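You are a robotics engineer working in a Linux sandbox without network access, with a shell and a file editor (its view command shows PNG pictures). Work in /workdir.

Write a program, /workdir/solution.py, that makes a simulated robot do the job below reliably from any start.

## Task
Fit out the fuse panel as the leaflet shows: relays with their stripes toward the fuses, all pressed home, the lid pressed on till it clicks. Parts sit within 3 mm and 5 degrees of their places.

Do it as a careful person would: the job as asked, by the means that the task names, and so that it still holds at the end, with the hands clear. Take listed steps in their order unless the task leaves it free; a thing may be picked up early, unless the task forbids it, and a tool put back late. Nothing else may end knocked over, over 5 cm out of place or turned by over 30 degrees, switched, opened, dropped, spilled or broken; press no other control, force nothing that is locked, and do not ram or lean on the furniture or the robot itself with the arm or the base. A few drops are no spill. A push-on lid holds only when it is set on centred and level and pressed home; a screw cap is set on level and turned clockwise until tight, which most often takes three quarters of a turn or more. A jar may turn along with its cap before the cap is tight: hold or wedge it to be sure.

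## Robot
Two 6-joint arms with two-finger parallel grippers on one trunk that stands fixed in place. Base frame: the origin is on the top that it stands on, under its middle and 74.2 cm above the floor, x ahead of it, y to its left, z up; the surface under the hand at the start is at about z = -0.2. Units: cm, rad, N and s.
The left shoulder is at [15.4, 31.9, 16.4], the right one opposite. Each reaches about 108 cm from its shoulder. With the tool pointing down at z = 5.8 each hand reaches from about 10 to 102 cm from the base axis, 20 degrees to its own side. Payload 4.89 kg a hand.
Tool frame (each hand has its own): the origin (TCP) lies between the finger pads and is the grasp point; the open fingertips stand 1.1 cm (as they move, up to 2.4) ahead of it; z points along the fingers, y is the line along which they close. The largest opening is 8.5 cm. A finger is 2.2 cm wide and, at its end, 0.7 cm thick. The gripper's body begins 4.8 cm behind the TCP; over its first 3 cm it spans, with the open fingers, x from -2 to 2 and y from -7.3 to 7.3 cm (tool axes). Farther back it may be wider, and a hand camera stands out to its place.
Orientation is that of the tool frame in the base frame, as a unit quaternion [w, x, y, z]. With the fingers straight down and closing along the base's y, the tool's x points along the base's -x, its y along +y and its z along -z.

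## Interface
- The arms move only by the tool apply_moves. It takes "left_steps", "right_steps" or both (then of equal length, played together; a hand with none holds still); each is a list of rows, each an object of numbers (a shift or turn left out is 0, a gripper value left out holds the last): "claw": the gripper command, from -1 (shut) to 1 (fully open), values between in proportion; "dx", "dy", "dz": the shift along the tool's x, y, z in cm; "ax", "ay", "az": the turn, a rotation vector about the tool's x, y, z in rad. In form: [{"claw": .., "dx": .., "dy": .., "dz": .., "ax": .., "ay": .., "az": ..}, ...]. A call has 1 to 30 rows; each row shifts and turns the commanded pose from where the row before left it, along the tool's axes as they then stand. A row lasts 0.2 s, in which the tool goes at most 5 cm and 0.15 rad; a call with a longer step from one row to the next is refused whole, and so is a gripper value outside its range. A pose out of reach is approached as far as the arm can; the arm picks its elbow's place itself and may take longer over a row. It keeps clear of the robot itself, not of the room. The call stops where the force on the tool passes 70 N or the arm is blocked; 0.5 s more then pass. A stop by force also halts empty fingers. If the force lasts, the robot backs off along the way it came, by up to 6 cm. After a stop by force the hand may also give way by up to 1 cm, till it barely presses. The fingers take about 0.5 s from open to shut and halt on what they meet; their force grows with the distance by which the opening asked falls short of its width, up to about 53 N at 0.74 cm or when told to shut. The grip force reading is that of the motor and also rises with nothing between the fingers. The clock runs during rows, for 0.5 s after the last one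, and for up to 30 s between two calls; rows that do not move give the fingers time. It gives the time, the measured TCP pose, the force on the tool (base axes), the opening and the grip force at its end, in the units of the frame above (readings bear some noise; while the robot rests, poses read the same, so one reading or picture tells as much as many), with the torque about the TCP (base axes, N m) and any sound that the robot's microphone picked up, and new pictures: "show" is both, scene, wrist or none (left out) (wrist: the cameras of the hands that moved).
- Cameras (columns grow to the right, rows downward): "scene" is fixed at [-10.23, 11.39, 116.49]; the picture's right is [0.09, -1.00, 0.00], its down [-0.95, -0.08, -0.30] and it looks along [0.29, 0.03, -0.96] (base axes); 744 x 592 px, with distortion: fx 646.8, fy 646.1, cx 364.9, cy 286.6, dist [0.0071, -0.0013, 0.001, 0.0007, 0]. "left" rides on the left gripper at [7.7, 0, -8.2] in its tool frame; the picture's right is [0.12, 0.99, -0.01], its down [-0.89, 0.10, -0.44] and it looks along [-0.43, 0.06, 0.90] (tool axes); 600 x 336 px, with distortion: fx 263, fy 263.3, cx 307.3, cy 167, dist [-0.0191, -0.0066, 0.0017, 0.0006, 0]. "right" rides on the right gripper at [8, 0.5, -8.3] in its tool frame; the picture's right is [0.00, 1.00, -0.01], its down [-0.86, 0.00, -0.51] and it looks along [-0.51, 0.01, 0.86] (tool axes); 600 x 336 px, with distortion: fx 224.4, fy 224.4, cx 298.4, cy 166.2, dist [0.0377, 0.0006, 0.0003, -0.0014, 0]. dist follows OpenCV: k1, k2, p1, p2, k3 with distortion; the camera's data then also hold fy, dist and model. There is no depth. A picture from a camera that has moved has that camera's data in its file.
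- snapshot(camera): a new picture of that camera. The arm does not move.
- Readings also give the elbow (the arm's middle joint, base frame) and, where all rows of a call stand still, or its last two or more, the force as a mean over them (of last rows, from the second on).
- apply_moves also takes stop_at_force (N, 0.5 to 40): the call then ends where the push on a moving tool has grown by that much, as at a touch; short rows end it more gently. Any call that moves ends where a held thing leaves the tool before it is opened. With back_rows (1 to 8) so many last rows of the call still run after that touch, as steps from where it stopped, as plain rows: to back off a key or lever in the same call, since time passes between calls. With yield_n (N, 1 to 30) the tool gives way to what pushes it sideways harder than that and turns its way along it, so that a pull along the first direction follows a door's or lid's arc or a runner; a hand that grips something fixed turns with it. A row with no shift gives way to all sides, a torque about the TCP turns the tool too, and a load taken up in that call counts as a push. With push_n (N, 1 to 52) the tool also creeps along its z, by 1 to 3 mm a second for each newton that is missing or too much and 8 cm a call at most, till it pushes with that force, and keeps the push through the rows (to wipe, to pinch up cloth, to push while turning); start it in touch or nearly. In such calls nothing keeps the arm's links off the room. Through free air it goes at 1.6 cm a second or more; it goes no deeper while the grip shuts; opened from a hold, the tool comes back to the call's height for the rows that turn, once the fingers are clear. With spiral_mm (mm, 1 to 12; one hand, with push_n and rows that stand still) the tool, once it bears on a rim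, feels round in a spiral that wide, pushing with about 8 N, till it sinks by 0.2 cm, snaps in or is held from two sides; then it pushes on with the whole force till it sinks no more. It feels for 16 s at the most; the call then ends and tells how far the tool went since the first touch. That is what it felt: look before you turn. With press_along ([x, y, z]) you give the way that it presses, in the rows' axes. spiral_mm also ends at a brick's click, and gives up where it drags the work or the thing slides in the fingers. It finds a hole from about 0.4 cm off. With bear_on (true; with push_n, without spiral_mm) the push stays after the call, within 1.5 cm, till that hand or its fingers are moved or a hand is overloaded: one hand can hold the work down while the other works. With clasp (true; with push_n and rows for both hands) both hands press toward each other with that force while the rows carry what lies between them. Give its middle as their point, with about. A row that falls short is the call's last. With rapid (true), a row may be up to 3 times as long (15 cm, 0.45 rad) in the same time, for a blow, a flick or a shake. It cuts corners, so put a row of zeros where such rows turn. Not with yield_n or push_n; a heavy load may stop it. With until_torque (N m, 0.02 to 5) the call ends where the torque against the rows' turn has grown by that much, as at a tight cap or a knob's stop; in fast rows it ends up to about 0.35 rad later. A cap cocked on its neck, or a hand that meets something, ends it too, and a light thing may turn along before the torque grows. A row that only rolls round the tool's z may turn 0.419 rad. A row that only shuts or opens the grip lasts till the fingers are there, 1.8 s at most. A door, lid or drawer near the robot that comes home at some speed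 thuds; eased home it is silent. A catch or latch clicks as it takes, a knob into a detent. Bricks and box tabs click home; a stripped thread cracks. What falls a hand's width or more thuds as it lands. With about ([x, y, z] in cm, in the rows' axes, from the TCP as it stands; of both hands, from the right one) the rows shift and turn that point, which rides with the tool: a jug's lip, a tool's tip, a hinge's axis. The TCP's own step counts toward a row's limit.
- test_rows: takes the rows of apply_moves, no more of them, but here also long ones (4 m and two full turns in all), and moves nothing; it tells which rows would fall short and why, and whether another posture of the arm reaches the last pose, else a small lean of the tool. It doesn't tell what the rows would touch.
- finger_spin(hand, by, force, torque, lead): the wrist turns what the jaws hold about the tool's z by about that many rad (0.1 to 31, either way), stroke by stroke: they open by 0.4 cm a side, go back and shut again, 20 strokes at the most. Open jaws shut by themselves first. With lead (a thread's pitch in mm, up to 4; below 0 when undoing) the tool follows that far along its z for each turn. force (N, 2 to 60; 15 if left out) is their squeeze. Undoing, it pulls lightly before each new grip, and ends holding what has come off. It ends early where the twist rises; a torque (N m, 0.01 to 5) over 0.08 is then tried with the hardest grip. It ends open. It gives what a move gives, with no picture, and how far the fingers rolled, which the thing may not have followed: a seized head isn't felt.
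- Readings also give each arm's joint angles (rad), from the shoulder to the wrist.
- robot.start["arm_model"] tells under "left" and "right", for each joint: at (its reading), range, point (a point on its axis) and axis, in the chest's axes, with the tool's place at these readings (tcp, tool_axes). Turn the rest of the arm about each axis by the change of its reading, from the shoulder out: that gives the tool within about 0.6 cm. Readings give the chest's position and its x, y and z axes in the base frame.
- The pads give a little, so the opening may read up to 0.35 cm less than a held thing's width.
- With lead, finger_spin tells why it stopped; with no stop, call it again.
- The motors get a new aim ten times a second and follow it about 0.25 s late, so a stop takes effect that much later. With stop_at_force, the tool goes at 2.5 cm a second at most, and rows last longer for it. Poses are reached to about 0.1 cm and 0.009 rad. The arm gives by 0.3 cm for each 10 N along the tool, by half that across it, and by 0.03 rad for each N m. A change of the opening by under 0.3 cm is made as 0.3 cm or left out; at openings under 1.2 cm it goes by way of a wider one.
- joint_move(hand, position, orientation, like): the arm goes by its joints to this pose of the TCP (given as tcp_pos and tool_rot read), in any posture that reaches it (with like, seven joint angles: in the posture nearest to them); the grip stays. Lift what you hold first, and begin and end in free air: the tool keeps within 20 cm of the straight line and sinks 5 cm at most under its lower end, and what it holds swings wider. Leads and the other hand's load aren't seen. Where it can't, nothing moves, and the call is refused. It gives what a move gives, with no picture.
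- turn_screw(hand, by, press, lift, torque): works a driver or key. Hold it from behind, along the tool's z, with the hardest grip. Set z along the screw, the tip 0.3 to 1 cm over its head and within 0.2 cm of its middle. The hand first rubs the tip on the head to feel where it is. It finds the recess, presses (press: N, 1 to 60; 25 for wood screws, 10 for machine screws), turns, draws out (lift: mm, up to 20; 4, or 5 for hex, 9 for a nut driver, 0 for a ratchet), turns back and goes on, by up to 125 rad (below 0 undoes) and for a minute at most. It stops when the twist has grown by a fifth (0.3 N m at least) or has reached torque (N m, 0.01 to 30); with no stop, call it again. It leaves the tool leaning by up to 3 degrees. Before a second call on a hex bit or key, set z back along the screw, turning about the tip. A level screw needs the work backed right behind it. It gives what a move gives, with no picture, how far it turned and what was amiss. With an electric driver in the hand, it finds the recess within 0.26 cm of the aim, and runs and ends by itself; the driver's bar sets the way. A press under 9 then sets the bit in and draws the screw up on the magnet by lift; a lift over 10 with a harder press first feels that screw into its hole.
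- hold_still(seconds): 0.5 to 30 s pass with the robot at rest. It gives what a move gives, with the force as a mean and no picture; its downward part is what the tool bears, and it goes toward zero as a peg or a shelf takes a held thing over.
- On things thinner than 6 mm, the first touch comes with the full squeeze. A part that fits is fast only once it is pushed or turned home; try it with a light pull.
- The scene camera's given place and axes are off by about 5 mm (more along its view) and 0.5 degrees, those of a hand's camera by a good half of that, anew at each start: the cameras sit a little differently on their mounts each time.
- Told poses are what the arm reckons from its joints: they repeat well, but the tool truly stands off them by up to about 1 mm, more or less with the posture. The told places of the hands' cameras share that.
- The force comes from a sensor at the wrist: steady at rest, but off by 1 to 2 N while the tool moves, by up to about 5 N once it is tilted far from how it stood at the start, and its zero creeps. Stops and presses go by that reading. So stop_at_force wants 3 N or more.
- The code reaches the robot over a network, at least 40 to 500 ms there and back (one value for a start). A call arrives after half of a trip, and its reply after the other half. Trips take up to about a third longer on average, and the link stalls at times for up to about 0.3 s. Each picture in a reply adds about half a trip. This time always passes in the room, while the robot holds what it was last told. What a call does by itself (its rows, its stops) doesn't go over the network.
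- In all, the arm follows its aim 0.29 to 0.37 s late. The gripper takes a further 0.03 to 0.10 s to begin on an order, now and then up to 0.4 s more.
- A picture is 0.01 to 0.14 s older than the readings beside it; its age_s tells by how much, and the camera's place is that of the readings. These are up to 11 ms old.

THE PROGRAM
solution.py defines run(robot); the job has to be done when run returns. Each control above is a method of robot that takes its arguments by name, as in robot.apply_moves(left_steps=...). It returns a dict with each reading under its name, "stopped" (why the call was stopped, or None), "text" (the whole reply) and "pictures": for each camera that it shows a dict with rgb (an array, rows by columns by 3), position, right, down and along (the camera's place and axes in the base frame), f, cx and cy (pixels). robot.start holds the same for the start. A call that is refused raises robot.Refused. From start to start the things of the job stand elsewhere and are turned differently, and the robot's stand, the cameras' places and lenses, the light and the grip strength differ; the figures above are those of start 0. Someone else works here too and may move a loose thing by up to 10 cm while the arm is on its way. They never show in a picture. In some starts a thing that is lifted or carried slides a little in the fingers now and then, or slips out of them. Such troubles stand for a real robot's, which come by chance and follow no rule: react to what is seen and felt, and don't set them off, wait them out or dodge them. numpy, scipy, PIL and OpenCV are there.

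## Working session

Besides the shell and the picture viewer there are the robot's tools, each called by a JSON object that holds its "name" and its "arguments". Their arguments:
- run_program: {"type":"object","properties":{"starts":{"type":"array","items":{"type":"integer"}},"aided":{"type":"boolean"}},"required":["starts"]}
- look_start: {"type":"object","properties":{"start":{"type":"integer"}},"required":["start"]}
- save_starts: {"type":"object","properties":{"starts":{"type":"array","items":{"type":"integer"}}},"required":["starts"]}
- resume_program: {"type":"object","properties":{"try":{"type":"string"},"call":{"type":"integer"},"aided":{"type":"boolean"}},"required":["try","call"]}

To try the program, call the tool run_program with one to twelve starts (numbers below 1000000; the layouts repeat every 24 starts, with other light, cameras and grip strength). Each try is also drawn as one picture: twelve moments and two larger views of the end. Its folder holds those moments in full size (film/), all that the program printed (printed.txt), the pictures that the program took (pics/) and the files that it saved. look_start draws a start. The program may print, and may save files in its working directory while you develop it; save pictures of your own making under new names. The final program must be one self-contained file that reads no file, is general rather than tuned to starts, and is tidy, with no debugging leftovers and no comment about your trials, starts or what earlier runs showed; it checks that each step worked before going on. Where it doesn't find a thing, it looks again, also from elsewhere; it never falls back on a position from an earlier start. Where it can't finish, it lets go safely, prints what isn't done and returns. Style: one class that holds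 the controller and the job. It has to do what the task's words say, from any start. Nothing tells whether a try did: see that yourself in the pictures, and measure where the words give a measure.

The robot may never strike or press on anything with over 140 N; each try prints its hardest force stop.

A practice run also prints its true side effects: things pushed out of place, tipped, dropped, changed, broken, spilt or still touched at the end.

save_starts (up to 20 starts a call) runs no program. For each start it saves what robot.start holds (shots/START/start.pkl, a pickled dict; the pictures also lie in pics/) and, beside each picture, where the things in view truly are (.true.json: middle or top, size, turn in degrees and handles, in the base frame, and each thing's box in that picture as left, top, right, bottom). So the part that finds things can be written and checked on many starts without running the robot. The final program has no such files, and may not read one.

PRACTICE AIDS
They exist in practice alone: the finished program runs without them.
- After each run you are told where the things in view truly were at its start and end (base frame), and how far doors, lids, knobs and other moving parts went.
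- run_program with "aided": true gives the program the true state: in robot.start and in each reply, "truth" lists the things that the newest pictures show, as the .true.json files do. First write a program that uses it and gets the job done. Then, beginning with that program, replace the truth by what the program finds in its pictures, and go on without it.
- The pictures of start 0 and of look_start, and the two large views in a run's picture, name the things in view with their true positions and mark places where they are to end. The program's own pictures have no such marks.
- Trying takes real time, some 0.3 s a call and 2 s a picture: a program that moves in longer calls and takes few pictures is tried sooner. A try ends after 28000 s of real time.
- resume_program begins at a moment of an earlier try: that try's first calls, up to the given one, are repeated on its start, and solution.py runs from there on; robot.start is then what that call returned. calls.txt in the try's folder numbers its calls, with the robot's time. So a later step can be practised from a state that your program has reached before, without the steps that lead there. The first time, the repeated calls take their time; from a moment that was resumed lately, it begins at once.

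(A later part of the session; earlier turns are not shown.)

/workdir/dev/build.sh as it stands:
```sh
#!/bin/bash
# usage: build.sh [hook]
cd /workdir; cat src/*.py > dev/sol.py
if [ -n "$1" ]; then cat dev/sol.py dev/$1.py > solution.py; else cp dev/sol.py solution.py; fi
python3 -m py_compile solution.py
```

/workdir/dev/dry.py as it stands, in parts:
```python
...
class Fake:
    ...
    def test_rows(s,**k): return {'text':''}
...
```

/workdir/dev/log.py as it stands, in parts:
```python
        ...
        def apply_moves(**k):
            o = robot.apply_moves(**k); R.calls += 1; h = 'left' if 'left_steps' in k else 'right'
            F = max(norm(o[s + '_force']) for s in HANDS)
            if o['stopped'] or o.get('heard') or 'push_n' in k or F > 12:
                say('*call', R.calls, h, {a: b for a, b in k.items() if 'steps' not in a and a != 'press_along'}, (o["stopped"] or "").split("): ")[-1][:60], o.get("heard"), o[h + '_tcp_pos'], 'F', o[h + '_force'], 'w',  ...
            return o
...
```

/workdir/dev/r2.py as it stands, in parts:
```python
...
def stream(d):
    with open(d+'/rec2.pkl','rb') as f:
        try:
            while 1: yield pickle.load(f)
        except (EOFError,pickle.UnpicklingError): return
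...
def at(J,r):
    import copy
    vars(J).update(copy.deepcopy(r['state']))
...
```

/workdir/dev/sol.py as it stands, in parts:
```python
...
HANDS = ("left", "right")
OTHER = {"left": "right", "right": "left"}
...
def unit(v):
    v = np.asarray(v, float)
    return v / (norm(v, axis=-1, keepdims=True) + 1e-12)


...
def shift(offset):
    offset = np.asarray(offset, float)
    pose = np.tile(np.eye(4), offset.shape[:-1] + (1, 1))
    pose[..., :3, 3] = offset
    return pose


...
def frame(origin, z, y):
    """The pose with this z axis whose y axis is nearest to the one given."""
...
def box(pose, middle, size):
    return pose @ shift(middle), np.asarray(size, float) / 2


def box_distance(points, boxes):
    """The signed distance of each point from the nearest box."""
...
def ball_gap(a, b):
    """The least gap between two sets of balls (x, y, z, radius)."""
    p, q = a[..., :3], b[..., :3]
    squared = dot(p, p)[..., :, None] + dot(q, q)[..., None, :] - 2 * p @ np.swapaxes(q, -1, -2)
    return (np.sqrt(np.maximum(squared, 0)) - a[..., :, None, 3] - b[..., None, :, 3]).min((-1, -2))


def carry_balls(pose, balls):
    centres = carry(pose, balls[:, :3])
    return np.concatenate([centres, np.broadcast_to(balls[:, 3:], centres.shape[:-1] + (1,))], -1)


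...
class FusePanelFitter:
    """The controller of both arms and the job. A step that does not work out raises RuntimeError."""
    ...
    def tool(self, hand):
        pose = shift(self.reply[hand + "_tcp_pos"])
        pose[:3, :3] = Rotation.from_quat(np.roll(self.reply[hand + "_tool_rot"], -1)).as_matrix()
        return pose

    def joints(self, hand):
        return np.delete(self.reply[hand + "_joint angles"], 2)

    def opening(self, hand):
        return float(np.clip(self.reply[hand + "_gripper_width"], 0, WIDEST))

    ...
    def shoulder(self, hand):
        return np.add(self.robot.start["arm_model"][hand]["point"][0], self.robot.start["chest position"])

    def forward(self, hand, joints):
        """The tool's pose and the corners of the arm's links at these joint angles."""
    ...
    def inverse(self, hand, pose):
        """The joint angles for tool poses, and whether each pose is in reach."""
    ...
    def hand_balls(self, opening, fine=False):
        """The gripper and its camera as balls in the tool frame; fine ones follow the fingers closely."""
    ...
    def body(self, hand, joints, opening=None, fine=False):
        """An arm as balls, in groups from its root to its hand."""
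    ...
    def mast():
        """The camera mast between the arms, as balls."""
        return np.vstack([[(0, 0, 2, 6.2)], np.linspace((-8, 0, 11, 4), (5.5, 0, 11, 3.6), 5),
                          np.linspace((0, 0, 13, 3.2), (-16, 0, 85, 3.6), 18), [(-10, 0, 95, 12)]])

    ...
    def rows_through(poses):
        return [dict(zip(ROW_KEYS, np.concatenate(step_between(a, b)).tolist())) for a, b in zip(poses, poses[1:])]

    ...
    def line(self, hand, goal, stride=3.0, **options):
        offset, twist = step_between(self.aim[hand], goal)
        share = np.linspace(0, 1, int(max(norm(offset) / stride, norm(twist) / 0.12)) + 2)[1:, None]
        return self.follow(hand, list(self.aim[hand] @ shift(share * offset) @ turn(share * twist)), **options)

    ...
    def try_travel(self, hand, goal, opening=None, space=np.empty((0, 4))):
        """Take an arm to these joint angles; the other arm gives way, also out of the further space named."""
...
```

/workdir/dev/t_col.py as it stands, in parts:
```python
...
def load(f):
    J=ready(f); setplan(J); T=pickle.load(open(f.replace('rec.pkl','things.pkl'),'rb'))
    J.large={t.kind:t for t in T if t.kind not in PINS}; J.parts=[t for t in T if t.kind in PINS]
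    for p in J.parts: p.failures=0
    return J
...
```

```bash
cd /workdir; for s in 24 26 32 38 43 44 46; do echo == $s; grep '!!' runs/015_start$s/log.txt | head -14 | cut -c1-130; done
```

```text
== 24
 379  272   !! hand_over the jaws did not close on the relay call 178 pic 53
 507  361   !! hand_over the jaws did not close on the relay call 237 pic 66
1183  821  !! fit_seat the left arm finds no way to stand aside call 552 pic 143
1210  837   !! hand_over the right hand did not arrive: it fell short call 563 pic 146
== 26
 333  226   !! pick_up the jaws did not close on the relay call 135 pic 43
== 32
 313  208   !! pick_up the fingers met something on the way down call 125 pic 43
 493  334   !! pick_up the fingers met something on the way down call 196 pic 62
 517  347   !! pick_up the fingers met something on the way down call 205 pic 65
 873  579   !! pick_up the jaws did not close on the fuse call 355 pic 100
== 38
 422  316   !! pick_up the fingers met something on the way down call 205 pic 59
 439  326   !! pick_up the fingers met something on the way down call 216 pic 62
 456  337   !! pick_up the fingers met something on the way down call 225 pic 65
 475  349   !! pick_up the fingers met something on the way down call 237 pic 68
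 488  357   !! pick_up the fingers met something on the way down call 246 pic 71
 502  367   !! pick_up the fingers met something on the way down call 257 pic 74
 515  376   !! pick_up the fingers met something on the way down call 266 pic 77
 533  387   !! pick_up the fingers met something on the way down call 277 pic 80
 750  537    !! plan_meeting the hands find no place to meet call 382 pic 104
 897  633   !! pick_up the fingers met something on the way down call 452 pic 118
1239  868   !! plug_in the fuse did not go home call 615 pic 152
1319  921   !! pick_up the fingers met something on the way down call 653 pic 162
1337  931   !! pick_up the fingers met something on the way down call 663 pic 165
1355  942   !! pick_up the fingers met something on the way down call 672 pic 168
== 43
 320  231   !! plug_in the relay does not go into its socket call 162 pic 50
 343  247   !! pick_up the relay is no longer where it was call 175 pic 53
 438  318   !! plug_in the relay does not go into its socket call 229 pic 70
 513  370   !! plug_in the relay does not go into its socket call 269 pic 78
 600  430   !! plug_in the relay does not go into its socket call 313 pic 90
 665  475   !! plug_in the relay does not go into its socket call 349 pic 98
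 737  524   !! plug_in the relay does not go into its socket call 389 pic 106
 806  573   !! plug_in the relay does not go into its socket call 429 pic 114
 908  643   !! plug_in the relay does not go into its socket call 480 pic 126
 971  686   !! plug_in the relay does not go into its socket call 513 pic 134
1040  734   !! plug_in the relay does not go into its socket call 550 pic 142
1103  777   !! plug_in the relay does not go into its socket call 585 pic 150
1170  821   !! plug_in the relay does not go into its socket call 622 pic 158
1240  866   !! plug_in the relay does not go into its socket call 662 pic 166
== 44
 240  186   !! plug_in the relay does not go into its socket call 106 pic 36
 566  412   !! pick_up the jaws did not close on the fuse call 270 pic 75
 883  626   !! pick_up the fingers met something on the way down call 423 pic 108
1106  780   !! pick_up the right hand did not arrive: it fell short call 533 pic 134
1108  781  !! fit_seat the right hand did not arrive: it fell short call 534 pic 134
1123  790   !! pick_up the fingers met something on the way down call 543 pic 137
1141  802   !! pick_up the fingers met something on the way down call 555 pic 140
1162  815   !! pick_up the fingers met something on the way down call 565 pic 143
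1179  824   !! pick_up the fingers met something on the way down call 575 pic 146
1198  836   !! pick_up the fingers met something on the way down call 586 pic 149
1217  846   !! pick_up the fingers met something on the way down call 596 pic 152
1376  950   !! pick_up the fingers met something on the way down call 671 pic 171
1394  961   !! pick_up the fingers met something on the way down call 682 pic 174
1411  972   !! pick_up the fingers met something on the way down call 693 pic 177
== 46
 539  389   !! pick_up the right hand did not arrive: it fell short call 263 pic 68
 561  405   !! pick_up the jaws did not close on the fuse call 272 pic 71
 582  416   !! pick_up the fingers met something on the way down call 283 pic 74
 640  453   !! pick_up the fingers met something on the way down call 309 pic 80
 964  677   !! pick_up the jaws did not close on the fuse call 467 pic 118
 968  679  !! fit_seat the right hand did not arrive: it fell short call 469 pic 118
 970  681  !! fit_seat the right hand did not arrive: it fell short call 470 pic 118
 972  683  !! fit_seat the right hand did not arrive: it fell short call 471 pic 118
1156  805  !! fit_seat the left hand did not arrive: it fell short call 559 pic 137
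1280  886   !! pick_up the right hand did not arrive: it fell short call 617 pic 150
1301  898   !! pick_up the fingers met something on the way down call 628 pic 153
```

```bash
cd /workdir; cat > solution.py <<'E'
import numpy as np
def run(robot):
    s = robot.start
    hand = min(('left','right'), key=lambda h: s[h+'_tcp_pos'][2])
    for h in ('left','right'): print(h, s[h+'_tcp_pos'], s[h+'_tool_rot'], s[h+'_joint angles'])
    rows=[{'dz':0.47}]*15
    r=robot.test_rows(**{hand+'_steps':rows}); print({k:v for k,v in r.items() if k!='pictures'})
    r=robot.apply_moves(**{hand+'_steps':rows},stop_at_force=6); print(r['text'][:900]); print(r.keys())
E
```

```text
(no output)
```

{"name": "resume_program", "arguments": {"try": "015_start32", "call": 124}}

```text
start 32: the program ran to its end; ended at 314 s after 2 calls; force stops 1, the hardest at 70 N; side effects: the hand isn't clear of fp relay3; picture: runs/016_start32/film.png
truly, at the start (base frame, cm): blade fuse middle [46.0, 3.0, -0.3], turned -105.0 degrees; blade fuse middle [17.6, 7.4, -0.3], turned 98.0 degrees; blade fuse middle [43.0, 14.9, -0.3], turned 23.0 degrees; blade fuse middle [19.3, -8.5, -0.3], turned -44.0 degrees; blade fuse middle [15.8, -19.4, -0.3], turned -10.0 degrees; blade fuse middle [23.8, -3.1, 0.7], turned 34.0 degrees; blade fuse middle [41.2, 21.6, -0.3], turned 71.0 degrees; blade fuse middle [39.5, 2.9, -0.3], turned 83.0 degrees; blade fuse middle [21.3, 1.0, -0.3], turned -99.0 degrees; blade fuse middle [42.0, -10.1, -0.3], turned 168.0 degrees; cube relay middle [35.6, -30.4, 0.7], turned 30.0 degrees; cube relay middle [42.1, -22.9, 0.7], turned -47.0 degrees; cube relay middle [42.1, -30.7, 0.7], turned 7.0 degrees; panel lid middle [56.9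, -47.4, 2.6], turned -37.0 degrees; fuse panel leaflet middle [63.2, -4.1, 12.5], turned -86.0 degrees; relay holder middle [36.6, -47.5, 0.3], turned -59.0 degrees
truly, at the end (base frame, cm): blade fuse middle [46.0, 3.0, -0.3], turned -105.0 degrees; blade fuse middle [17.6, 7.4, -0.3], turned 98.0 degrees; blade fuse middle [43.0, 14.9, -0.3], turned 23.0 degrees; blade fuse middle [19.3, -8.5, -0.3], turned -44.0 degrees; blade fuse middle [15.8, -19.4, -0.3], turned -10.0 degrees; blade fuse middle [23.8, -3.1, 0.7], turned 34.0 degrees; blade fuse middle [41.2, 21.6, -0.3], turned 71.0 degrees; blade fuse middle [39.5, 2.9, -0.3], turned 83.0 degrees; blade fuse middle [21.3, 1.0, -0.3], turned -99.0 degrees; blade fuse middle [42.0, -10.1, -0.3], turned 168.0 degrees; cube relay middle [34.0, -6.9, 4.0], turned -82.0 degrees; cube relay middle [20.2, -59.8, 0.7], turned 163.0 degrees; cube relay middle [34.5, -10.6, 4.0], turned -83.0 degrees; cube relay middle [42.1, -30.7, 0.7], turned 7.0 degrees; cube relay middle [19.7, -49.4, 0.7], turned -125.0 degrees; panel lid middle [56.9, -47.4, 2.6], turned -37.0 degrees
left [44.25, 10.13, 16.84] [0.315, 0.748, -0.561, 0.164] [0.063, 0.003, 0.0, 2.197, 2.112, 0.848, 1.883]
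right [19.16, -54.24, 8.85] [0.115, -0.469, 0.853, 0.197] [-1.593, -0.513, 0.0, 2.574, 1.6, 1.569, -2.599]
{'stopped': None, 'text': "right hand would fall short: row 11, 12, 13, 14, 15 (row 11: the arm would meet the robot's body; short by 0.4 cm and 0.0 rad; no clear posture reaches the last pose from here; it does with the tool turned by [-0.052, 0.227, 0.105] rad about the base axes)", 'right hand would fall short': "row 11, 12, 13, 14, 15 (row 11: the arm would meet the robot's body; short by 0.4 cm and 0.0 rad; no clear posture reaches the last pose from here; it does with the tool turned by [-0.052, 0.227, 0.105] rad about the base axes)"}
time: 313.4
left_tcp_pos: [44.25, 10.13, 16.84]
left_tool_rot: [0.315, 0.748, -0.561, 0.164]
left_force: [-0.7, 0.1, -2.1]
left_wrist_torque: [-0.19, -0.01, 0.12]
left_gripper_width: 4.35
left_finger_force: 0.1
left_joint angles: [0.063, 0.003, 0.0, 2.197, 2.112, 0.848, 1.883]
left_elbow: [6.11, 41.31, 58.89]
right_tcp_pos: [19.26, -52.1, 4.66]
right_tool_rot: [0.115, -0.469, 0.853, 0.197]
right_force: [-0.2, -0.7, -0.6]
right_wrist_torque: [0.2, -0.08, -0.02]
right_gripper_width: 4.65
right_finger_force: 0.1
right_joint angles: [-1.592, -0.494, 0.0, 2.691, 1.738, 1.567, -2.597]
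right_elbow: [7.11, -21.89, 53.8]
right hand out of reach, approached as far as the arm can: row 11 (row 11: the arm would meet the robot's body; short by 0.4 cm and 0.0 rad)
right joints allow a turn about the tool's z of: [0.175, 0.0]
chest position: [-0.0, -0.01, 16.39]
chest axes: [[1.0, 0.0, 0.0], [0.0, 1.0,
dict_keys(['stopped', 'text', 'time', 'left_tcp_pos', 'left_tool_rot', 'left_force', 'left_wrist_torque', 'left_gripper_width', 'left_finger_force', 'left_joint angles', 'left_elbow', 'right_tcp_pos', 'right_tool_rot', 'right_force', 'right_wrist_torque', 'right_gripper_width', 'right_finger_force', 'right_joint angles', 'right_elbow', 'right hand out of reach, approached as far as the arm can', "right joints allow a turn about the tool's z of", 'chest position', 'chest axes', 'stops so far', 'pictures'])
```

```bash
cd /workdir; cat > dev/t_short.py <<'E'
import sys; sys.path.insert(0,'/workdir/dev')
from r2 import *
np.set_printoptions(precision=1,suppress=True,linewidth=220)
for s in '24 32 37 38 43 44 46'.split():
    S=[r for r in stream('/workdir/runs/015_start'+s) if 'picture' not in r]
    class R: start=S[0]; Refused=ValueError
    J=FusePanelFitter(R); last=None
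    for r in S[1:]:
        if 'short' not in r['fail'] and 'met something' not in r['fail']: continue
        at(J,r)
        h='right' if 'right' in r['fail'] else 'left' if 'left' in r['fail'] else min(HANDS,key=lambda h:J.tool(h)[2,3])
        if last is not None and norm(J.tool(h)[:3,3]-last)<0.3: continue
        last=J.tool(h)[:3,3]
        a=J.body(h,J.joints(h),fine=True); o=J.body(OTHER[h],J.joints(OTHER[h]),fine=True)
        plates=[box(shift(J.shoulder(k)*(1,1,0)),-Z,(20,20,2)) for k in HANDS]
        pd=(box_distance(a.hand[:,:3],plates)-a.hand[:,3]).min()
        print(s,r['call'],h[0],J.tool(h)[:3,3],'q',J.joints(h),'w%.1f'%J.opening(h),'plate %.1f'%pd,'h-root %.1f w-root %.1f k-root %.1f'%(ball_gap(a.hand,a.root),ball_gap(a.wrist,a.root),ball_gap(a.knuckle,a.root)),'mast %.1f'%ball_gap(a.all,J.mast()),'oroot %.1f oth %.1f'%(ball_gap(a.all,o.root),ball_gap(a.all,o.all)),'h-fore %.1f'%ball_gap(a.hand,a.forearm))
E
python3 dev/t_short.py
```

```text
24 563 r [13.3 25.   9.7] q [ 1.3  0.5  1.6  2.2  1.6 -2.9] w2.9 plate 9.0 h-root 43.3 w-root 26.3 k-root 27.9 mast 8.8 oroot 1.5 oth 1.5 h-fore 11.2
32 125 r [ 19.2 -52.1   4.6] q [-1.6 -0.5  2.7  1.7  1.6 -2.6] w4.7 plate 3.0 h-root 2.8 w-root 5.0 k-root 6.2 mast 16.7 oroot 37.1 oth 36.1 h-fore 11.3
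32 196 r [ 19.3 -51.9   4.2] q [-1.6 -0.5  2.7  1.8  1.6 -2.6] w4.6 plate 2.5 h-root 2.9 w-root 4.9 k-root 5.8 mast 17.1 oroot 27.3 oth 8.4 h-fore 11.3
37 269 r [22.8 16.6 26.4] q [ 1.2  0.3  1.4  1.6  1.8 -2.3] w8.5 plate 26.9 h-root 40.1 w-root 25.9 k-root 27.9 mast 13.7 oroot 2.9 oth 2.9 h-fore 9.2
37 351 r [13.8 29.6  9.6] q [1.3 0.6 1.4 2.  1.6 0.3] w4.6 plate 7.4 h-root 39.7 w-root 26.1 k-root 27.9 mast 5.2 oroot 1.7 oth 1.7 h-fore 11.4
37 460 r [14.4 29.2  9.7] q [1.2 0.6 1.4 2.  1.5 0.6] w4.5 plate 7.6 h-root 40.3 w-root 26.1 k-root 27.9 mast 5.8 oroot 2.1 oth 2.1 h-fore 11.8
37 470 r [13.5 29.6  9.6] q [1.3 0.6 1.4 2.  1.6 0.3] w4.5 plate 7.4 h-root 39.7 w-root 26.1 k-root 27.9 mast 5.2 oroot 1.6 oth 1.6 h-fore 11.4
37 493 r [13.5 29.3  9.8] q [ 1.3  0.6  1.4  2.   1.6 -2.7] w4.5 plate 7.6 h-root 42.6 w-root 26.1 k-root 27.9 mast 5.3 oroot 1.4 oth 1.4 h-fore 11.4
37 616 r [14.1 29.6  9.6] q [ 1.3  0.6  1.4  2.   1.6 -2.8] w4.4 plate 7.5 h-root 42.7 w-root 26.1 k-root 27.9 mast 5.2 oroot 1.5 oth 1.5 h-fore 11.4
37 628 r [14.2 29.8 10.1] q [ 1.3  0.6  1.4  2.   1.6 -2.7] w4.5 plate 7.9 h-root 42.7 w-root 26.1 k-root 27.9 mast 5.3 oroot 1.4 oth 1.4 h-fore 11.3
37 636 r [13.5 30.2 11.2] q [1.3 0.6 1.4 2.1 1.7 0.1] w4.5 plate 8.8 h-root 40.0 w-root 26.2 k-root 27.9 mast 5.4 oroot 2.2 oth 2.2 h-fore 10.6
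37 647 r [13.5 29.7  9.7] q [ 1.3  0.6  1.4  2.   1.6 -2.8] w4.5 plate 7.5 h-root 42.7 w-root 26.1 k-root 27.9 mast 5.2 oroot 1.5 oth 1.5 h-fore 11.4
38 205 l [ 15.1 -31.2   8.1] q [1.2 0.6 1.5 2.2 1.3 0.4] w4.5 plate 5.7 h-root 41.2 w-root 26.3 k-root 27.9 mast 6.1 oroot 2.0 oth 2.0 h-fore 12.9
38 237 l [ 15.3 -31.4   7.9] q [1.2 0.6 1.5 2.2 1.3 0.4] w4.5 plate 5.5 h-root 41.2 w-root 26.3 k-root 27.9 mast 6.0 oroot 2.1 oth 2.1 h-fore 13.0
38 246 l [ 14.1 -30.5   8.1] q [1.2 0.6 1.6 2.5 1.4 0.5] w4.5 plate 6.0 h-root 43.4 w-root 26.8 k-root 27.9 mast 6.9 oroot 2.2 oth 2.2 h-fore 12.2
38 257 l [ 16.3 -32.5   7.9] q [1.2 0.7 1.2 1.9 1.3 0.4] w4.5 plate 5.5 h-root 38.1 w-root 26.0 k-root 27.9 mast 5.0 oroot 2.0 oth 2.0 h-fore 13.4
38 266 l [ 15.  -31.1   8.1] q [1.2 0.6 1.5 2.2 1.3 0.5] w4.5 plate 5.7 h-root 41.5 w-root 26.3 k-root 27.9 mast 6.3 oroot 2.1 oth 2.1 h-fore 13.0
38 277 l [ 16.1 -32.2   7.4] q [1.2 0.7 1.3 1.9 1.3 0.4] w4.5 plate 4.9 h-root 38.8 w-root 26.0 k-root 27.9 mast 5.2 oroot 2.2 oth 2.2 h-fore 13.4
38 452 r [ 0.1 28.5  5.5] q [ 1.5  0.7  1.5  2.1  1.6 -0.6] w4.8 plate 3.7 h-root 41.9 w-root 26.2 k-root 27.9 mast 4.2 oroot 2.2 oth 2.2 h-fore 10.0
43 1310 l [40.9  9.2  5. ] q [ 0.2  0.4  2.6  3.6  1.1 -2.2] w2.6 plate 24.7 h-root 23.3 w-root 6.8 k-root 8.4 mast 17.7 oroot 40.0 oth 39.3 h-fore 14.4
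43 1549 l [20.5 39.6 12.5] q [-0.1 -0.6  2.6  1.6  2.  -0.4] w8.5 plate 10.5 h-root 3.2 w-root 9.5 k-root 11.0 mast 16.4 oroot 39.4 oth 3.9 h-fore 5.7
43 1572 r [ 5.3 26.4  9.8] q [1.4 0.5 1.5 2.1 1.5 1.5] w4.5 plate 8.1 h-root 43.0 w-root 26.2 k-root 27.9 mast 7.6 oroot 2.4 oth 2.4 h-fore 11.8
43 1580 r [40.6  7.9  3.2] q [ 0.7  0.5  1.8  2.3  1.6 -1.1] w4.5 plate 31.5 h-root 43.0 w-root 26.1 k-root 27.7 mast 16.1 oroot 36.9 oth 24.7 h-fore 9.8
43 1587 r [ 6.3 26.2  9.5] q [1.4 0.6 1.5 2.1 1.5 1.5] w4.5 plate 7.9 h-root 42.9 w-root 26.2 k-root 27.9 mast 7.2 oroot 2.2 oth 2.2 h-fore 11.6
43 2460 l [39.7  7.8  5.5] q [0.4 0.2 2.4 2.8 1.3 0.7] w2.6 plate 27.8 h-root 26.1 w-root 15.4 k-root 17.2 mast 18.3 oroot 33.9 oth 12.0 h-fore 13.0
43 2470 l [40.2  6.   5.5] q [0.6 0.3 2.  2.2 1.7 2.1] w4.5 plate 32.3 h-root 35.9 w-root 23.5 k-root 25.5 mast 18.2 oroot 31.2 oth 7.2 h-fore 10.0
43 2481 r [ 4.4 26.9  9.1] q [ 1.4  0.6  1.5  2.1  1.6 -1.8] w4.5 plate 7.3 h-root 42.9 w-root 26.2 k-root 27.9 mast 6.5 oroot 1.6 oth 0.9 h-fore 11.3
43 2492 r [ 4.3 26.9  8.5] q [ 1.4  0.6  1.5  2.1  1.6 -1.8] w4.5 plate 6.6 h-root 42.9 w-root 26.2 k-root 27.9 mast 6.2 oroot 1.6 oth 1.6 h-fore 11.3
43 2695 r [ 4.4 27.   5.5] q [ 1.4  0.6  1.5  2.1  1.6 -1.8] w4.5 plate 3.9 h-root 43.1 w-root 26.2 k-root 27.9 mast 5.1 oroot 1.2 oth 1.2 h-fore 11.4
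44 423 r [19.  35.6  7.6] q [ 1.2  0.8  1.1  1.9  1.5 -0.2] w4.6 plate 5.7 h-root 38.5 w-root 26.0 k-root 27.9 mast 2.9 oroot 1.9 oth 1.9 h-fore 12.0
44 533 r [10.9 29.4  9.6] q [ 1.3  0.6  1.4  2.   1.6 -0.5] w4.5 plate 7.5 h-root 40.8 w-root 26.1 k-root 27.9 mast 5.2 oroot 3.0 oth 3.0 h-fore 10.0
44 543 r [11.1 29.5  9.3] q [ 1.3  0.6  1.4  2.   1.6 -0.4] w4.5 plate 7.2 h-root 40.1 w-root 26.1 k-root 27.9 mast 5.0 oroot 3.0 oth 3.0 h-fore 10.9
44 555 r [10.5 28.6 10.1] q [ 1.4  0.6  1.4  2.   1.7 -0.2] w4.5 plate 8.0 h-root 39.7 w-root 26.1 k-root 27.9 mast 5.3 oroot 3.2 oth 3.2 h-fore 10.1
44 565 r [18.8 35.4  4.6] q [ 1.2  0.8  1.2  2.   1.5 -0.1] w4.5 plate 2.7 h-root 39.0 w-root 26.1 k-root 27.9 mast 2.4 oroot 1.2 oth 1.2 h-fore 12.0
44 671 r [11.3 29.4  9.4] q [ 1.3  0.6  1.4  2.1  1.6 -0.4] w4.5 plate 7.5 h-root 40.4 w-root 26.1 k-root 27.9 mast 5.3 oroot 3.3 oth 3.3 h-fore 10.7
44 693 r [11.  29.5  9.9] q [ 1.3  0.6  1.4  2.   1.6 -0.4] w4.5 plate 7.9 h-root 40.3 w-root 26.1 k-root 27.9 mast 5.5 oroot 3.0 oth 3.0 h-fore 11.1
44 706 r [18.4 35.8  5.5] q [1.2 0.8 1.3 2.3 1.5 2.9] w4.5 plate 3.2 h-root 43.4 w-root 26.4 k-root 27.9 mast 3.3 oroot 1.3 oth 1.3 h-fore 11.7
44 716 r [18.8 35.7  4.6] q [ 1.2  0.8  1.1  2.   1.5 -0.2] w4.5 plate 2.6 h-root 39.1 w-root 26.1 k-root 27.9 mast 2.4 oroot 1.3 oth 1.3 h-fore 12.0
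46 263 r [ 7.4 28.3 10.6] q [1.3 0.6 1.5 2.1 1.5 1. ] w4.7 plate 8.8 h-root 43.0 w-root 26.2 k-root 27.9 mast 7.0 oroot 1.1 oth 1.1 h-fore 12.1
46 283 r [ 0.3 30.3  3.5] q [1.4 0.7 1.5 2.3 1.5 0.9] w4.7 plate 1.7 h-root 43.4 w-root 26.4 k-root 27.9 mast 3.2 oroot 1.9 oth 1.9 h-fore 11.8
46 309 r [ 0.5 30.4  5.5] q [1.4 0.7 1.5 2.2 1.5 1. ] w4.6 plate 3.6 h-root 43.3 w-root 26.3 k-root 27.9 mast 4.0 oroot 1.9 oth 1.9 h-fore 11.7
46 469 r [ 2.1 29.2  8.9] q [1.4 0.6 1.5 2.2 1.5 0.9] w8.5 plate 8.1 h-root 43.2 w-root 26.3 k-root 27.9 mast 5.9 oroot 1.6 oth 1.6 h-fore 11.8
46 470 r [ 2.7 29.   9. ] q [1.4 0.6 1.5 2.2 1.5 0.9] w8.5 plate 8.4 h-root 43.2 w-root 26.3 k-root 27.9 mast 6.1 oroot 1.5 oth 1.5 h-fore 11.8
46 559 l [35.4 54.4 24.4] q [-1.1 -0.6  2.3  1.6  1.3  1.2] w4.4 plate 27.9 h-root 14.4 w-root 19.2 k-root 20.7 mast 10.5 oroot 29.6 oth 3.0 h-fore 13.5
46 617 r [ 5.2 28.7 12.3] q [1.4 0.6 1.4 2.  1.6 0.9] w4.7 plate 10.1 h-root 41.9 w-root 26.1 k-root 27.9 mast 6.2 oroot 1.2 oth 1.2 h-fore 11.3
46 628 r [-1.7 31.6  9.7] q [1.5 0.7 1.3 2.  1.6 1. ] w4.7 plate 7.4 h-root 42.6 w-root 26.1 k-root 27.9 mast 3.8 oroot 2.9 oth 2.9 h-fore 10.8
```

```bash
cd /workdir; cat > dev/caps.py <<'E'
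import sys; sys.path.insert(0,'/workdir/dev')
from r2 import *
def caps(J,h,q,w):
    tool,c=J.forward(h,q); root=c[1]; across=unit(c[2]-c[1]); knee=c[4]; wrist=c[5]; bend=c[7]; hub=c[9]; z=tool[:3,2]; link=unit(hub-bend); ua=unit(knee-root); fa=unit(wrist-knee)
    C=dict(sh=(root-10*Z,root+2*Z,6),ua0=(root+3.8*across,root+15.8*across,6),ua1=(root+13.8*across,root+13.8*across+40*ua,5),
      fa0=(knee+2.7*across,knee+14.7*across,5.5),fa1=(knee+.7*across+fa,knee+.7*across+39*fa,3.8),w1=(wrist-1.3*across,wrist+12.7*across,4),
      w2a=(bend-link,bend+11*link,4),w2b=(hub-2*z,hub+6*z,4))
    o={k:np.insert(np.linspace(a,b,40),3,r,1) for k,(a,b,r) in C.items()}
    hb=carry_balls(tool,J.hand_balls(w,fine=True)); o['palm']=hb[:3]; o['cam']=hb[3:5]; o['fing']=hb[5:]
    return o
if __name__=='__main__':
  np.set_printoptions(precision=1,suppress=True,linewidth=220)
  for s in '24 32 37 38 43 44 46'.split():
    S=[r for r in stream('/workdir/runs/015_start'+s) if 'picture' not in r]
    class R: start=S[0]; Refused=ValueError
    J=FusePanelFitter(R); last=None
    for r in S[1:]:
        if 'short' not in r['fail'] and 'met something' not in r['fail']: continue
        at(J,r)
        h='right' if 'right' in r['fail'] else 'left' if 'left' in r['fail'] else min(HANDS,key=lambda h:J.tool(h)[2,3])
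        if last is not None and norm(J.tool(h)[:3,3]-last)<0.6: continue
        last=J.tool(h)[:3,3]
        a=caps(J,h,J.joints(h),J.opening(h)); o=caps(J,OTHER[h],J.joints(OTHER[h]),J.opening(OTHER[h]))
        G=sorted([(ball_gap(a[i],o[j]),i,'o'+j) for i in a for j in o]+[(ball_gap(a[i],a[j]),i,j) for i in 'w1 w2a w2b palm cam fing'.split() for j in ('sh','ua0','ua1')])
        print(s,r['call'],h[0],J.tool(h)[:3,3],' | '.join('%.1f %s %s'%g for g in G[:3]))
E
python3 dev/caps.py
```

```text
24 563 r [13.3 25.   9.7] 2.1 cam oua1 | 2.6 cam oua0 | 5.6 w2a oua1
32 125 r [ 19.2 -52.1   4.6] 3.8 fing ua0 | 4.5 palm ua0 | 5.5 palm ua1
37 269 r [22.8 16.6 26.4] 4.4 w2b oua1 | 4.9 w2a oua1 | 5.5 w2b ofa0
37 351 r [13.8 29.6  9.6] 2.5 fing osh | 2.9 w2a ocam | 3.2 fing oua0
37 460 r [14.4 29.2  9.7] 2.9 fing osh | 5.2 fing oua0 | 5.8 palm osh
37 470 r [13.5 29.6  9.6] 2.3 fing osh | 3.9 fing oua0 | 4.4 palm osh
37 628 r [14.2 29.8 10.1] 2.2 fing osh | 3.5 fing oua0 | 4.4 w2a ofing
37 636 r [13.5 30.2 11.2] 2.8 fing osh | 3.9 palm osh | 4.3 fing oua0
37 647 r [13.5 29.7  9.7] 2.2 fing osh | 4.2 fing oua0 | 4.4 palm osh
38 205 l [ 15.1 -31.2   8.1] 3.2 fing osh | 5.2 fing oua0 | 5.8 w2a ofing
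38 246 l [ 14.1 -30.5   8.1] 3.4 fing osh | 5.2 fing oua0 | 5.2 w2a ofing
38 257 l [ 16.3 -32.5   7.9] 3.2 fing osh | 6.4 fing oua0 | 6.6 palm osh
38 266 l [ 15.  -31.1   8.1] 3.3 fing osh | 5.6 fing oua0 | 6.6 palm osh
38 277 l [ 16.1 -32.2   7.4] 3.4 fing osh | 6.6 fing oua0 | 6.8 palm osh
38 452 r [ 0.1 28.5  5.5] 3.3 fing osh | 4.3 palm oua0 | 4.5 palm osh
43 1310 l [40.9  9.2  5. ] 9.5 w2a ua1 | 9.9 w2a ua0 | 10.1 w1 ua1
43 1549 l [20.5 39.6 12.5] 3.7 cam sh | 4.1 cam ua0 | 4.6 w2a ofing
43 1572 r [ 5.3 26.4  9.8] 3.1 fing osh | 4.4 fing oua0 | 5.9 palm osh
43 1580 r [40.6  7.9  3.2] 26.0 fa0 ofing | 27.9 ua1 ofing | 28.2 w2a ua1
43 1587 r [ 6.3 26.2  9.5] 3.0 fing osh | 4.6 fing oua0 | 5.7 palm osh
43 2460 l [39.7  7.8  5.5] 12.0 cam ofing | 14.1 palm ofing | 14.3 fing ofing
43 2470 l [40.2  6.   5.5] 7.7 cam ofing | 7.8 w2b ofing | 7.9 w2a ofing
43 2481 r [ 4.4 26.9  9.1] 2.3 w2a ofing | 2.4 fing osh | 2.5 fing oua0
43 2695 r [ 4.4 27.   5.5] 2.3 fing osh | 3.9 fing oua0 | 4.9 palm osh
44 423 r [19.  35.6  7.6] 2.7 fing osh | 2.7 fing oua0 | 5.3 palm osh
44 533 r [10.9 29.4  9.6] 3.4 palm osh | 4.5 palm oua0 | 5.1 fing osh
44 555 r [10.5 28.6 10.1] 3.5 palm osh | 4.4 palm oua0 | 4.7 fing oua0
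44 565 r [18.8 35.4  4.6] 2.4 fing osh | 5.1 palm osh | 5.7 fing oua0
44 671 r [11.3 29.4  9.4] 3.7 palm osh | 4.4 palm oua0 | 4.4 fing oua0
44 706 r [18.4 35.8  5.5] 2.5 fing osh | 4.5 cam osh | 4.6 palm osh
44 716 r [18.8 35.7  4.6] 2.5 fing osh | 5.1 palm osh | 5.4 fing oua0
46 263 r [ 7.4 28.3 10.6] 1.7 fing osh | 4.1 fing oua0 | 4.7 palm osh
46 283 r [ 0.3 30.3  3.5] 3.4 fing osh | 3.4 palm osh | 3.8 fing oua0
46 309 r [ 0.5 30.4  5.5] 3.1 fing osh | 3.2 fing oua0 | 3.4 palm osh
46 469 r [ 2.1 29.2  8.9] 2.6 fing osh | 3.0 fing oua0 | 3.9 palm osh
46 470 r [ 2.7 29.   9. ] 2.4 fing osh | 3.0 fing oua0 | 4.1 palm osh
46 559 l [35.4 54.4 24.4] 3.9 ua1 ow2b | 4.1 ua1 ow2a | 7.0 fa0 ow2b
46 617 r [ 5.2 28.7 12.3] 1.7 fing osh | 3.8 palm osh | 4.0 fing oua0
46 628 r [-1.7 31.6  9.7] 3.4 palm osh | 3.9 fing oua0 | 4.1 fing osh
```

```bash
cd /workdir; cat > dev/probe.py <<'E'


def run(robot):
    import pickle, re, time
    J = FusePanelFitter(robot); rnd = np.random.default_rng(int(abs(robot.start['left_tcp_pos'][0]) * 100)); out = []; t0 = time.time()
    plates = [box(shift(J.shoulder(k) * (1, 1, 0)), -Z, (20, 20, 2)) for k in HANDS]
    def gaps(h, q):
        a = J.body(h, q); o = J.body(OTHER[h], J.joints(OTHER[h])); end = np.concatenate([a.knuckle, a.wrist, a.hand], -2)
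        oend = np.concatenate([o.forearm, o.knuckle, o.wrist], -2)
        return np.stack([ball_gap(a.hand, o.root), ball_gap(a.hand, a.root), ball_gap(a.all, J.mast()), (box_distance(a.hand[..., :3], plates) - a.hand[..., 3]).min(-1) + 1.5,
                         ball_gap(a.hand, o.hand) + 1.5, ball_gap(a.hand, a.forearm), ball_gap(a.all, oend), ball_gap(np.concatenate([a.knuckle, a.wrist], -2), np.vstack([o.root, o.hand])),
                         ball_gap(np.concatenate([a.knuckle, a.wrist], -2), a.root)], -1)
    for h in HANDS: J.line(h, shift(max(45 - J.aim[h][2, 3], 0) * Z) @ J.aim[h])
    for h, pan, w, opan in [('right', 0.6, 4.5, -1.2), ('right', -0.5, 1.5, -0.3), ('left', -0.3, 4.5, -0.2), ('left', 0.6, 8.5, -0.8)]:
        o = OTHER[h]
        J.try_travel(o, np.array([opan, -0.35, 1.6, 1.25, 1.57, 0]), w); J.try_travel(h, np.array([pan, -0.1, 1.4, 1.3, 1.57, 0]), w)
        q0 = J.joints(h); count = np.zeros(9); want = np.array([50, 40, 30, 10, 20, 15, 15, 15, 10])
        for it in range(12):
            n = 3000
            P = frame(rnd.uniform((-12, -65, 0), (50, 65, 25 if it % 3 else 70), (n, 3)), -Z + rnd.normal(size=(n, 3)) * (0.35 if it % 2 else 0.8), rnd.normal(size=(n, 3)))
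            D = unit(rnd.normal(size=(n, 3)) + 0.7 * Z)
            Q, ok = J.inverse(h, shift(D[:, None] * np.array([0, 4, 8.4])[:, None]) @ P[:, None]); ok = ok.all(1) & (np.ptp(Q, axis=1).max(1) < 0.6)
            P, D, Q = P[ok], D[ok], Q[ok]; g = gaps(h, Q[:, 0]); ok = (g.min(1) < 0) & (g.min(1) > -2) & (count < want)[g.argmin(1)]
            P, D, Q, g = P[ok], D[ok], Q[ok], g[ok]
            if not len(P): continue
            ok = gaps(h, Q[:, 2]).min(1) > 4.5
            for p, d, q, k in zip(P[ok], D[ok], Q[ok], g[ok].argmin(1)):
                if count[k] >= want[k] or gaps(h, np.linspace(q0, q[2], 25)).min() < 4.2: continue
                poses = [J.aim[h], *J.forward(h, np.linspace(q0, q[2], 7)[1:])[0], *(shift(np.outer(np.linspace(8.4, 0, 25)[1:], d)) @ p)]
                try: r = robot.test_rows(**{h + '_steps': J.rows_through(poses)})
                except robot.Refused as e: continue
                count[k] += 1; out.append(dict(h=h, k=k, poses=np.array(poses), other=J.joints(o), w=J.opening(h), text=r['text']))
        print(h, count, int(time.time() - t0))
    pickle.dump((dict(robot.start), out), open('probe.pkl', 'wb'))
E
dev/build.sh probe
```

```text
(no output)
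```

{"name": "run_program", "arguments": {"starts": [0,1], "aided": true}}

```text
start 0: the program ran to its end; ended at 66 s after 424 calls; force stops 0; side effects: none; picture: runs/017_start0/film.png
truly, at the start (base frame, cm): blade fuse middle [43.0, 6.1, 0.3], turned -10.0 degrees; blade fuse middle [49.4, 29.4, 0.3], turned 141.0 degrees; blade fuse middle [10.2, 24.3, 0.3], turned 152.0 degrees; blade fuse middle [36.9, 51.4, 0.3], turned 166.0 degrees; blade fuse middle [36.8, 22.9, 0.3], turned -14.0 degrees; blade fuse middle [26.1, 20.7, 0.3], turned -10.0 degrees; blade fuse middle [43.6, 16.3, 0.3], turned 116.0 degrees; blade fuse middle [53.6, 42.6, 0.3], turned 92.0 degrees; cube relay middle [8.8, -25.6, 1.2], turned 131.0 degrees; cube relay middle [18.3, -8.0, 1.2], turned 48.0 degrees; cube relay middle [45.4, -1.4, 1.2], turned -173.0 degrees; cube relay middle [35.5, -7.9, 1.2], turned -29.0 degrees; cube relay middle [23.6, -34.3, 1.2], turned 140.0 degrees; panel lid middle [35.5, -22.6, 3.2], turned 70.0 degrees; fuse panel leaflet middle [62.6, 11.2, 13.8], turned -97.0 degrees; fuse holder middle [34.8, 35.7, 0.8], turned -99.0 degrees
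truly, at the end (base frame, cm): blade fuse middle [19.5, 40.2, 0.3], turned -63.0 degrees; blade fuse middle [43.0, 6.1, 0.3], turned -10.0 degrees; blade fuse middle [49.4, 29.4, 0.3], turned 141.0 degrees; blade fuse middle [10.2, 24.3, 0.3], turned 152.0 degrees; blade fuse middle [36.9, 51.4, 0.3], turned 166.0 degrees; blade fuse middle [36.8, 22.9, 0.3], turned -14.0 degrees; blade fuse middle [26.1, 20.7, 0.3], turned -10.0 degrees; blade fuse middle [43.6, 16.3, 0.3], turned 116.0 degrees; blade fuse middle [53.6, 42.6, 0.3], turned 92.0 degrees; blade fuse middle [19.6, 27.6, 0.3], turned 22.0 degrees; cube relay middle [8.8, -25.6, 1.2], turned 131.0 degrees; cube relay middle [18.3, -8.0, 1.2], turned 48.0 degrees; cube relay middle [45.4, -1.4, 1.2], turned -173.0 degrees; cube relay middle [35.5, -7.9, 1.2], turned -29.0 degrees; panel lid middle [35.5, -22.6, 3.2], turned 70.0 degrees
right [11. 40. 30.  2.  0.  0.  4. 12.  0.] 21
right [25. 40. 30.  0.  1.  0.  1. 13.  0.] 44
left [14. 40. 30.  0.  2.  0.  0. 10.  0.] 62
left [29. 40. 30.  0.  0.  0.  2.  8.  0.] 83

start 1: the program ran to its end; ended at 76 s after 429 calls; force stops 0; side effects: none; picture: runs/017_start1/film.png
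truly, at the start (base frame, cm): blade fuse middle [32.4, 2.2, 0.2], turned 91.0 degrees; blade fuse middle [39.4, 1.6, 0.2], turned 110.0 degrees; blade fuse middle [7.8, -7.1, 0.2], turned 45.0 degrees; blade fuse middle [5.6, 13.8, 0.2], turned 72.0 degrees; blade fuse middle [43.5, 27.4, 0.2], turned -62.0 degrees; blade fuse middle [35.5, 19.9, 0.2], turned 88.0 degrees; blade fuse middle [6.7, 7.1, 0.2], turned -39.0 degrees; blade fuse middle [16.2, -3.2, 0.2], turned 118.0 degrees; blade fuse middle [16.7, 5.1, 0.2], turned 80.0 degrees; blade fuse middle [32.1, 30.9, 0.2], turned -144.0 degrees; cube relay middle [11.7, -15.0, 1.1], turned -53.0 degrees; cube relay middle [38.8, -21.3, 1.1], turned 31.0 degrees; cube relay middle [20.9, -30.0, 1.1], turned 96.0 degrees; cube relay middle [46.4, -2.5, 1.1], turned 92.0 degrees; cube relay middle [45.9, -9.1, 1.1], turned -112.0 degrees; panel lid middle [42.4, -39.3, 2.9], turned 101.0 degrees
truly, at the end (base frame, cm): blade fuse middle [32.4, 2.2, 0.2], turned 91.0 degrees; blade fuse middle [39.4, 1.6, 0.2], turned 110.0 degrees; blade fuse middle [7.8, -7.1, 0.2], turned 45.0 degrees; blade fuse middle [5.6, 13.8, 0.2], turned 72.0 degrees; blade fuse middle [43.5, 27.4, 0.2], turned -62.0 degrees; blade fuse middle [35.5, 19.9, 0.2], turned 88.0 degrees; blade fuse middle [6.7, 7.1, 0.2], turned -39.0 degrees; blade fuse middle [16.2, -3.2, 0.2], turned 118.0 degrees; blade fuse middle [16.7, 5.1, 0.2], turned 80.0 degrees; blade fuse middle [32.1, 30.9, 0.2], turned -144.0 degrees; cube relay middle [11.7, -15.0, 1.1], turned -53.0 degrees; cube relay middle [38.8, -21.3, 1.1], turned 31.0 degrees; cube relay middle [20.9, -30.0, 1.1], turned 96.0 degrees; cube relay middle [46.4, -2.5, 1.1],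 turned 92.0 degrees; cube relay middle [45.9, -9.1, 1.1], turned -112.0 degrees; panel lid middle [42.4, -39.3, 2.9], turned 101.0 degrees
right [17. 40. 30.  0.  0.  0.  5. 11.  0.] 24
right [26. 31. 30.  2.  1.  0.  0. 13.  0.] 47
left [24. 40. 30.  0.  0.  0.  3. 15.  0.] 69
left [22. 38. 30.  0.  0.  0.  5.  6.  0.] 90
```

```bash
cd /workdir; cat > dev/t_probe.py <<'E'
import sys,re; sys.path.insert(0,'/workdir/dev')
from caps import *
from collections import Counter
def data():
    out=[]
    for d in sorted(glob.glob('/workdir/runs/*/probe.pkl')):
        st,L=pickle.load(open(d,'rb'))
        class R: start=st; Refused=ValueError
        J=FusePanelFitter(R)
        for r in L:
            m=re.search(r'\(row (\d+): (.*?); short by ([\d.]+) cm',r['text'])
            if not m: r['why']=None; P=r['poses'][-1]
            else:
                i=int(m[1]); r['why']=m[2]; r['i']=i
                if i<=6: continue
                a,b=r['poses'][i-1],r['poses'][i]; P=shift(unit((a-b)[:3,3])*float(m[3]))@b
            r['q']=J.inverse(r['h'],P)[0]; r['P']=P; r['J']=J; out.append(r)
    return out
if __name__=='__main__':
    D=data(); print(Counter((r['k'],r['why']) for r in D))
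    by={}
    for r in D:
        J,h=r['J'],r['h']; a=caps(J,h,r['q'],r['w']); o=caps(J,OTHER[h],r['other'],r['w'])
        G=sorted([(ball_gap(a[i],o[j]),i,'o'+j) for i in a for j in o]+[(ball_gap(a[i],a[j]),i,j) for i in 'w1 w2a w2b palm cam fing'.split() for j in ('sh','ua0','ua1')]+[(ball_gap(a[i],J.mast()),i,'mast') for i in a])
        by.setdefault((G[0][1:],r['why'] is not None),[]).append(G[0][0])
    for k,v in sorted(by.items()): print(k,len(v),np.percentile(v,(0,25,50,75,100)).round(1))
E
python3 dev/t_probe.py | sed 's/np.int64//g'
```

```text
Counter({((1), "the arm would meet the robot's body"): 288, ((2), None): 227, ((0), 'the arm would meet the other arm'): 152, ((7), 'the arm would meet the other arm'): 62, ((7), None): 26, ((1), None): 21, ((6), 'the arm would meet the other arm'): 19, ((0), None): 16, ((2), "the arm would meet the robot's body"): 12, ((4), None): 4, ((3), None): 3, ((6), None): 1, ((2), 'the arm would meet the other arm'): 1, ((3), "the arm would meet the robot's body"): 1})
(('cam', 'mast'), False) 51 [-1.8 -1.  -0.8 -0.4 -0. ]
(('cam', 'ofa0'), True) 1 [2.1 2.1 2.1 2.1 2.1]
(('cam', 'ofing'), False) 3 [-2.6 -2.2 -1.8 -1.6 -1.5]
(('cam', 'oua0'), False) 10 [-1.4 -0.4  0.   0.5  0.8]
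(('cam', 'oua0'), True) 28 [-1.6 -0.1  0.3  1.1  2. ]
(('cam', 'oua1'), False) 6 [-1.  -0.4 -0.3 -0.2  0.1]
(('cam', 'oua1'), True) 18 [-0.8  0.7  1.4  3.1  3.7]
(('cam', 'sh'), True) 2 [1.6 1.7 1.7 1.7 1.7]
(('cam', 'ua0'), False) 17 [0.3 0.6 0.8 1.  1.4]
(('cam', 'ua0'), True) 36 [0.3 0.6 1.  1.5 3. ]
(('fa0', 'mast'), False) 36 [-0.9  0.2  0.9  1.4  1.9]
(('fa0', 'mast'), True) 8 [0.2 0.2 0.7 1.1 1.5]
(('fing', 'mast'), False) 86 [-2.  -1.1 -0.8 -0.2  0.3]
(('fing', 'mast'), True) 2 [-1.3 -1.2 -1.  -0.8 -0.6]
(('fing', 'ocam'), False) 1 [-2. -2. -2. -2. -2.]
(('fing', 'ofa0'), True) 5 [1.4 2.  2.8 3.2 3.4]
(('fing', 'oua0'), True) 77 [-0.4  0.9  1.5  2.2  3.2]
(('fing', 'oua1'), True) 21 [-0.3  1.1  2.2  2.9  4.3]
(('fing', 'sh'), False) 3 [2.7 3.5 4.3 5.  5.7]
(('fing', 'sh'), True) 33 [1.3 1.8 2.4 2.9 4.8]
(('fing', 'ua0'), False) 3 [1.1 1.1 1.1 1.4 1.6]
(('fing', 'ua0'), True) 195 [0.5 1.7 2.2 2.6 4. ]
(('fing', 'ua1'), False) 1 [0. 0. 0. 0. 0.]
(('fing', 'ua1'), True) 22 [-0.3  1.3  2.3  2.8  4. ]
(('palm', 'mast'), False) 12 [-1.8 -1.5 -1.1 -0.8 -0. ]
(('palm', 'oua0'), True) 13 [1.  1.5 2.4 2.7 4.4]
(('palm', 'oua1'), True) 3 [1.3 1.6 1.8 2.9 4. ]
(('palm', 'ua0'), True) 3 [3.2 3.3 3.3 3.6 3.8]
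(('w2a', 'mast'), False) 30 [-1.4 -0.5 -0.   0.5  1.2]
(('w2a', 'ocam'), False) 2 [-1.2 -1.  -0.7 -0.5 -0.2]
(('w2a', 'ofa0'), True) 5 [1.9 2.5 2.8 3.1 3.7]
(('w2a', 'ofing'), False) 5 [-0.5  0.1  0.3  0.3  0.4]
(('w2a', 'ofing'), True) 4 [-0.7 -0.6 -0.3 -0.1 -0. ]
(('w2a', 'oua0'), False) 1 [0.2 0.2 0.2 0.2 0.2]
(('w2a', 'oua0'), True) 11 [0.1 1.  1.4 1.5 1.9]
(('w2a', 'oua1'), False) 5 [-0.4 -0.1  0.   0.8  1. ]
(('w2a', 'oua1'), True) 16 [0.4 1.8 2.2 2.8 5.2]
(('w2a', 'ow2a'), False) 1 [1.6 1.6 1.6 1.6 1.6]
(('w2b', 'mast'), False) 12 [-1.  -0.3  0.3  0.4  0.5]
(('w2b', 'ocam'), False) 3 [0.2 0.2 0.2 0.4 0.7]
(('w2b', 'ocam'), True) 1 [-0.7 -0.7 -0.7 -0.7 -0.7]
(('w2b', 'ofa0'), True) 3 [3.2 3.7 4.1 4.2 4.2]
(('w2b', 'ofing'), False) 8 [0.1 0.3 0.7 1.  1.3]
(('w2b', 'ofing'), True) 7 [0.3 0.7 0.8 0.9 1.2]
(('w2b', 'oua0'), True) 7 [0.8 1.2 1.4 1.7 2.1]
(('w2b', 'oua1'), False) 2 [-0.4 -0.2  0.1  0.3  0.5]
(('w2b', 'oua1'), True) 14 [-0.4  0.2  0.9  1.3  2.2]
```

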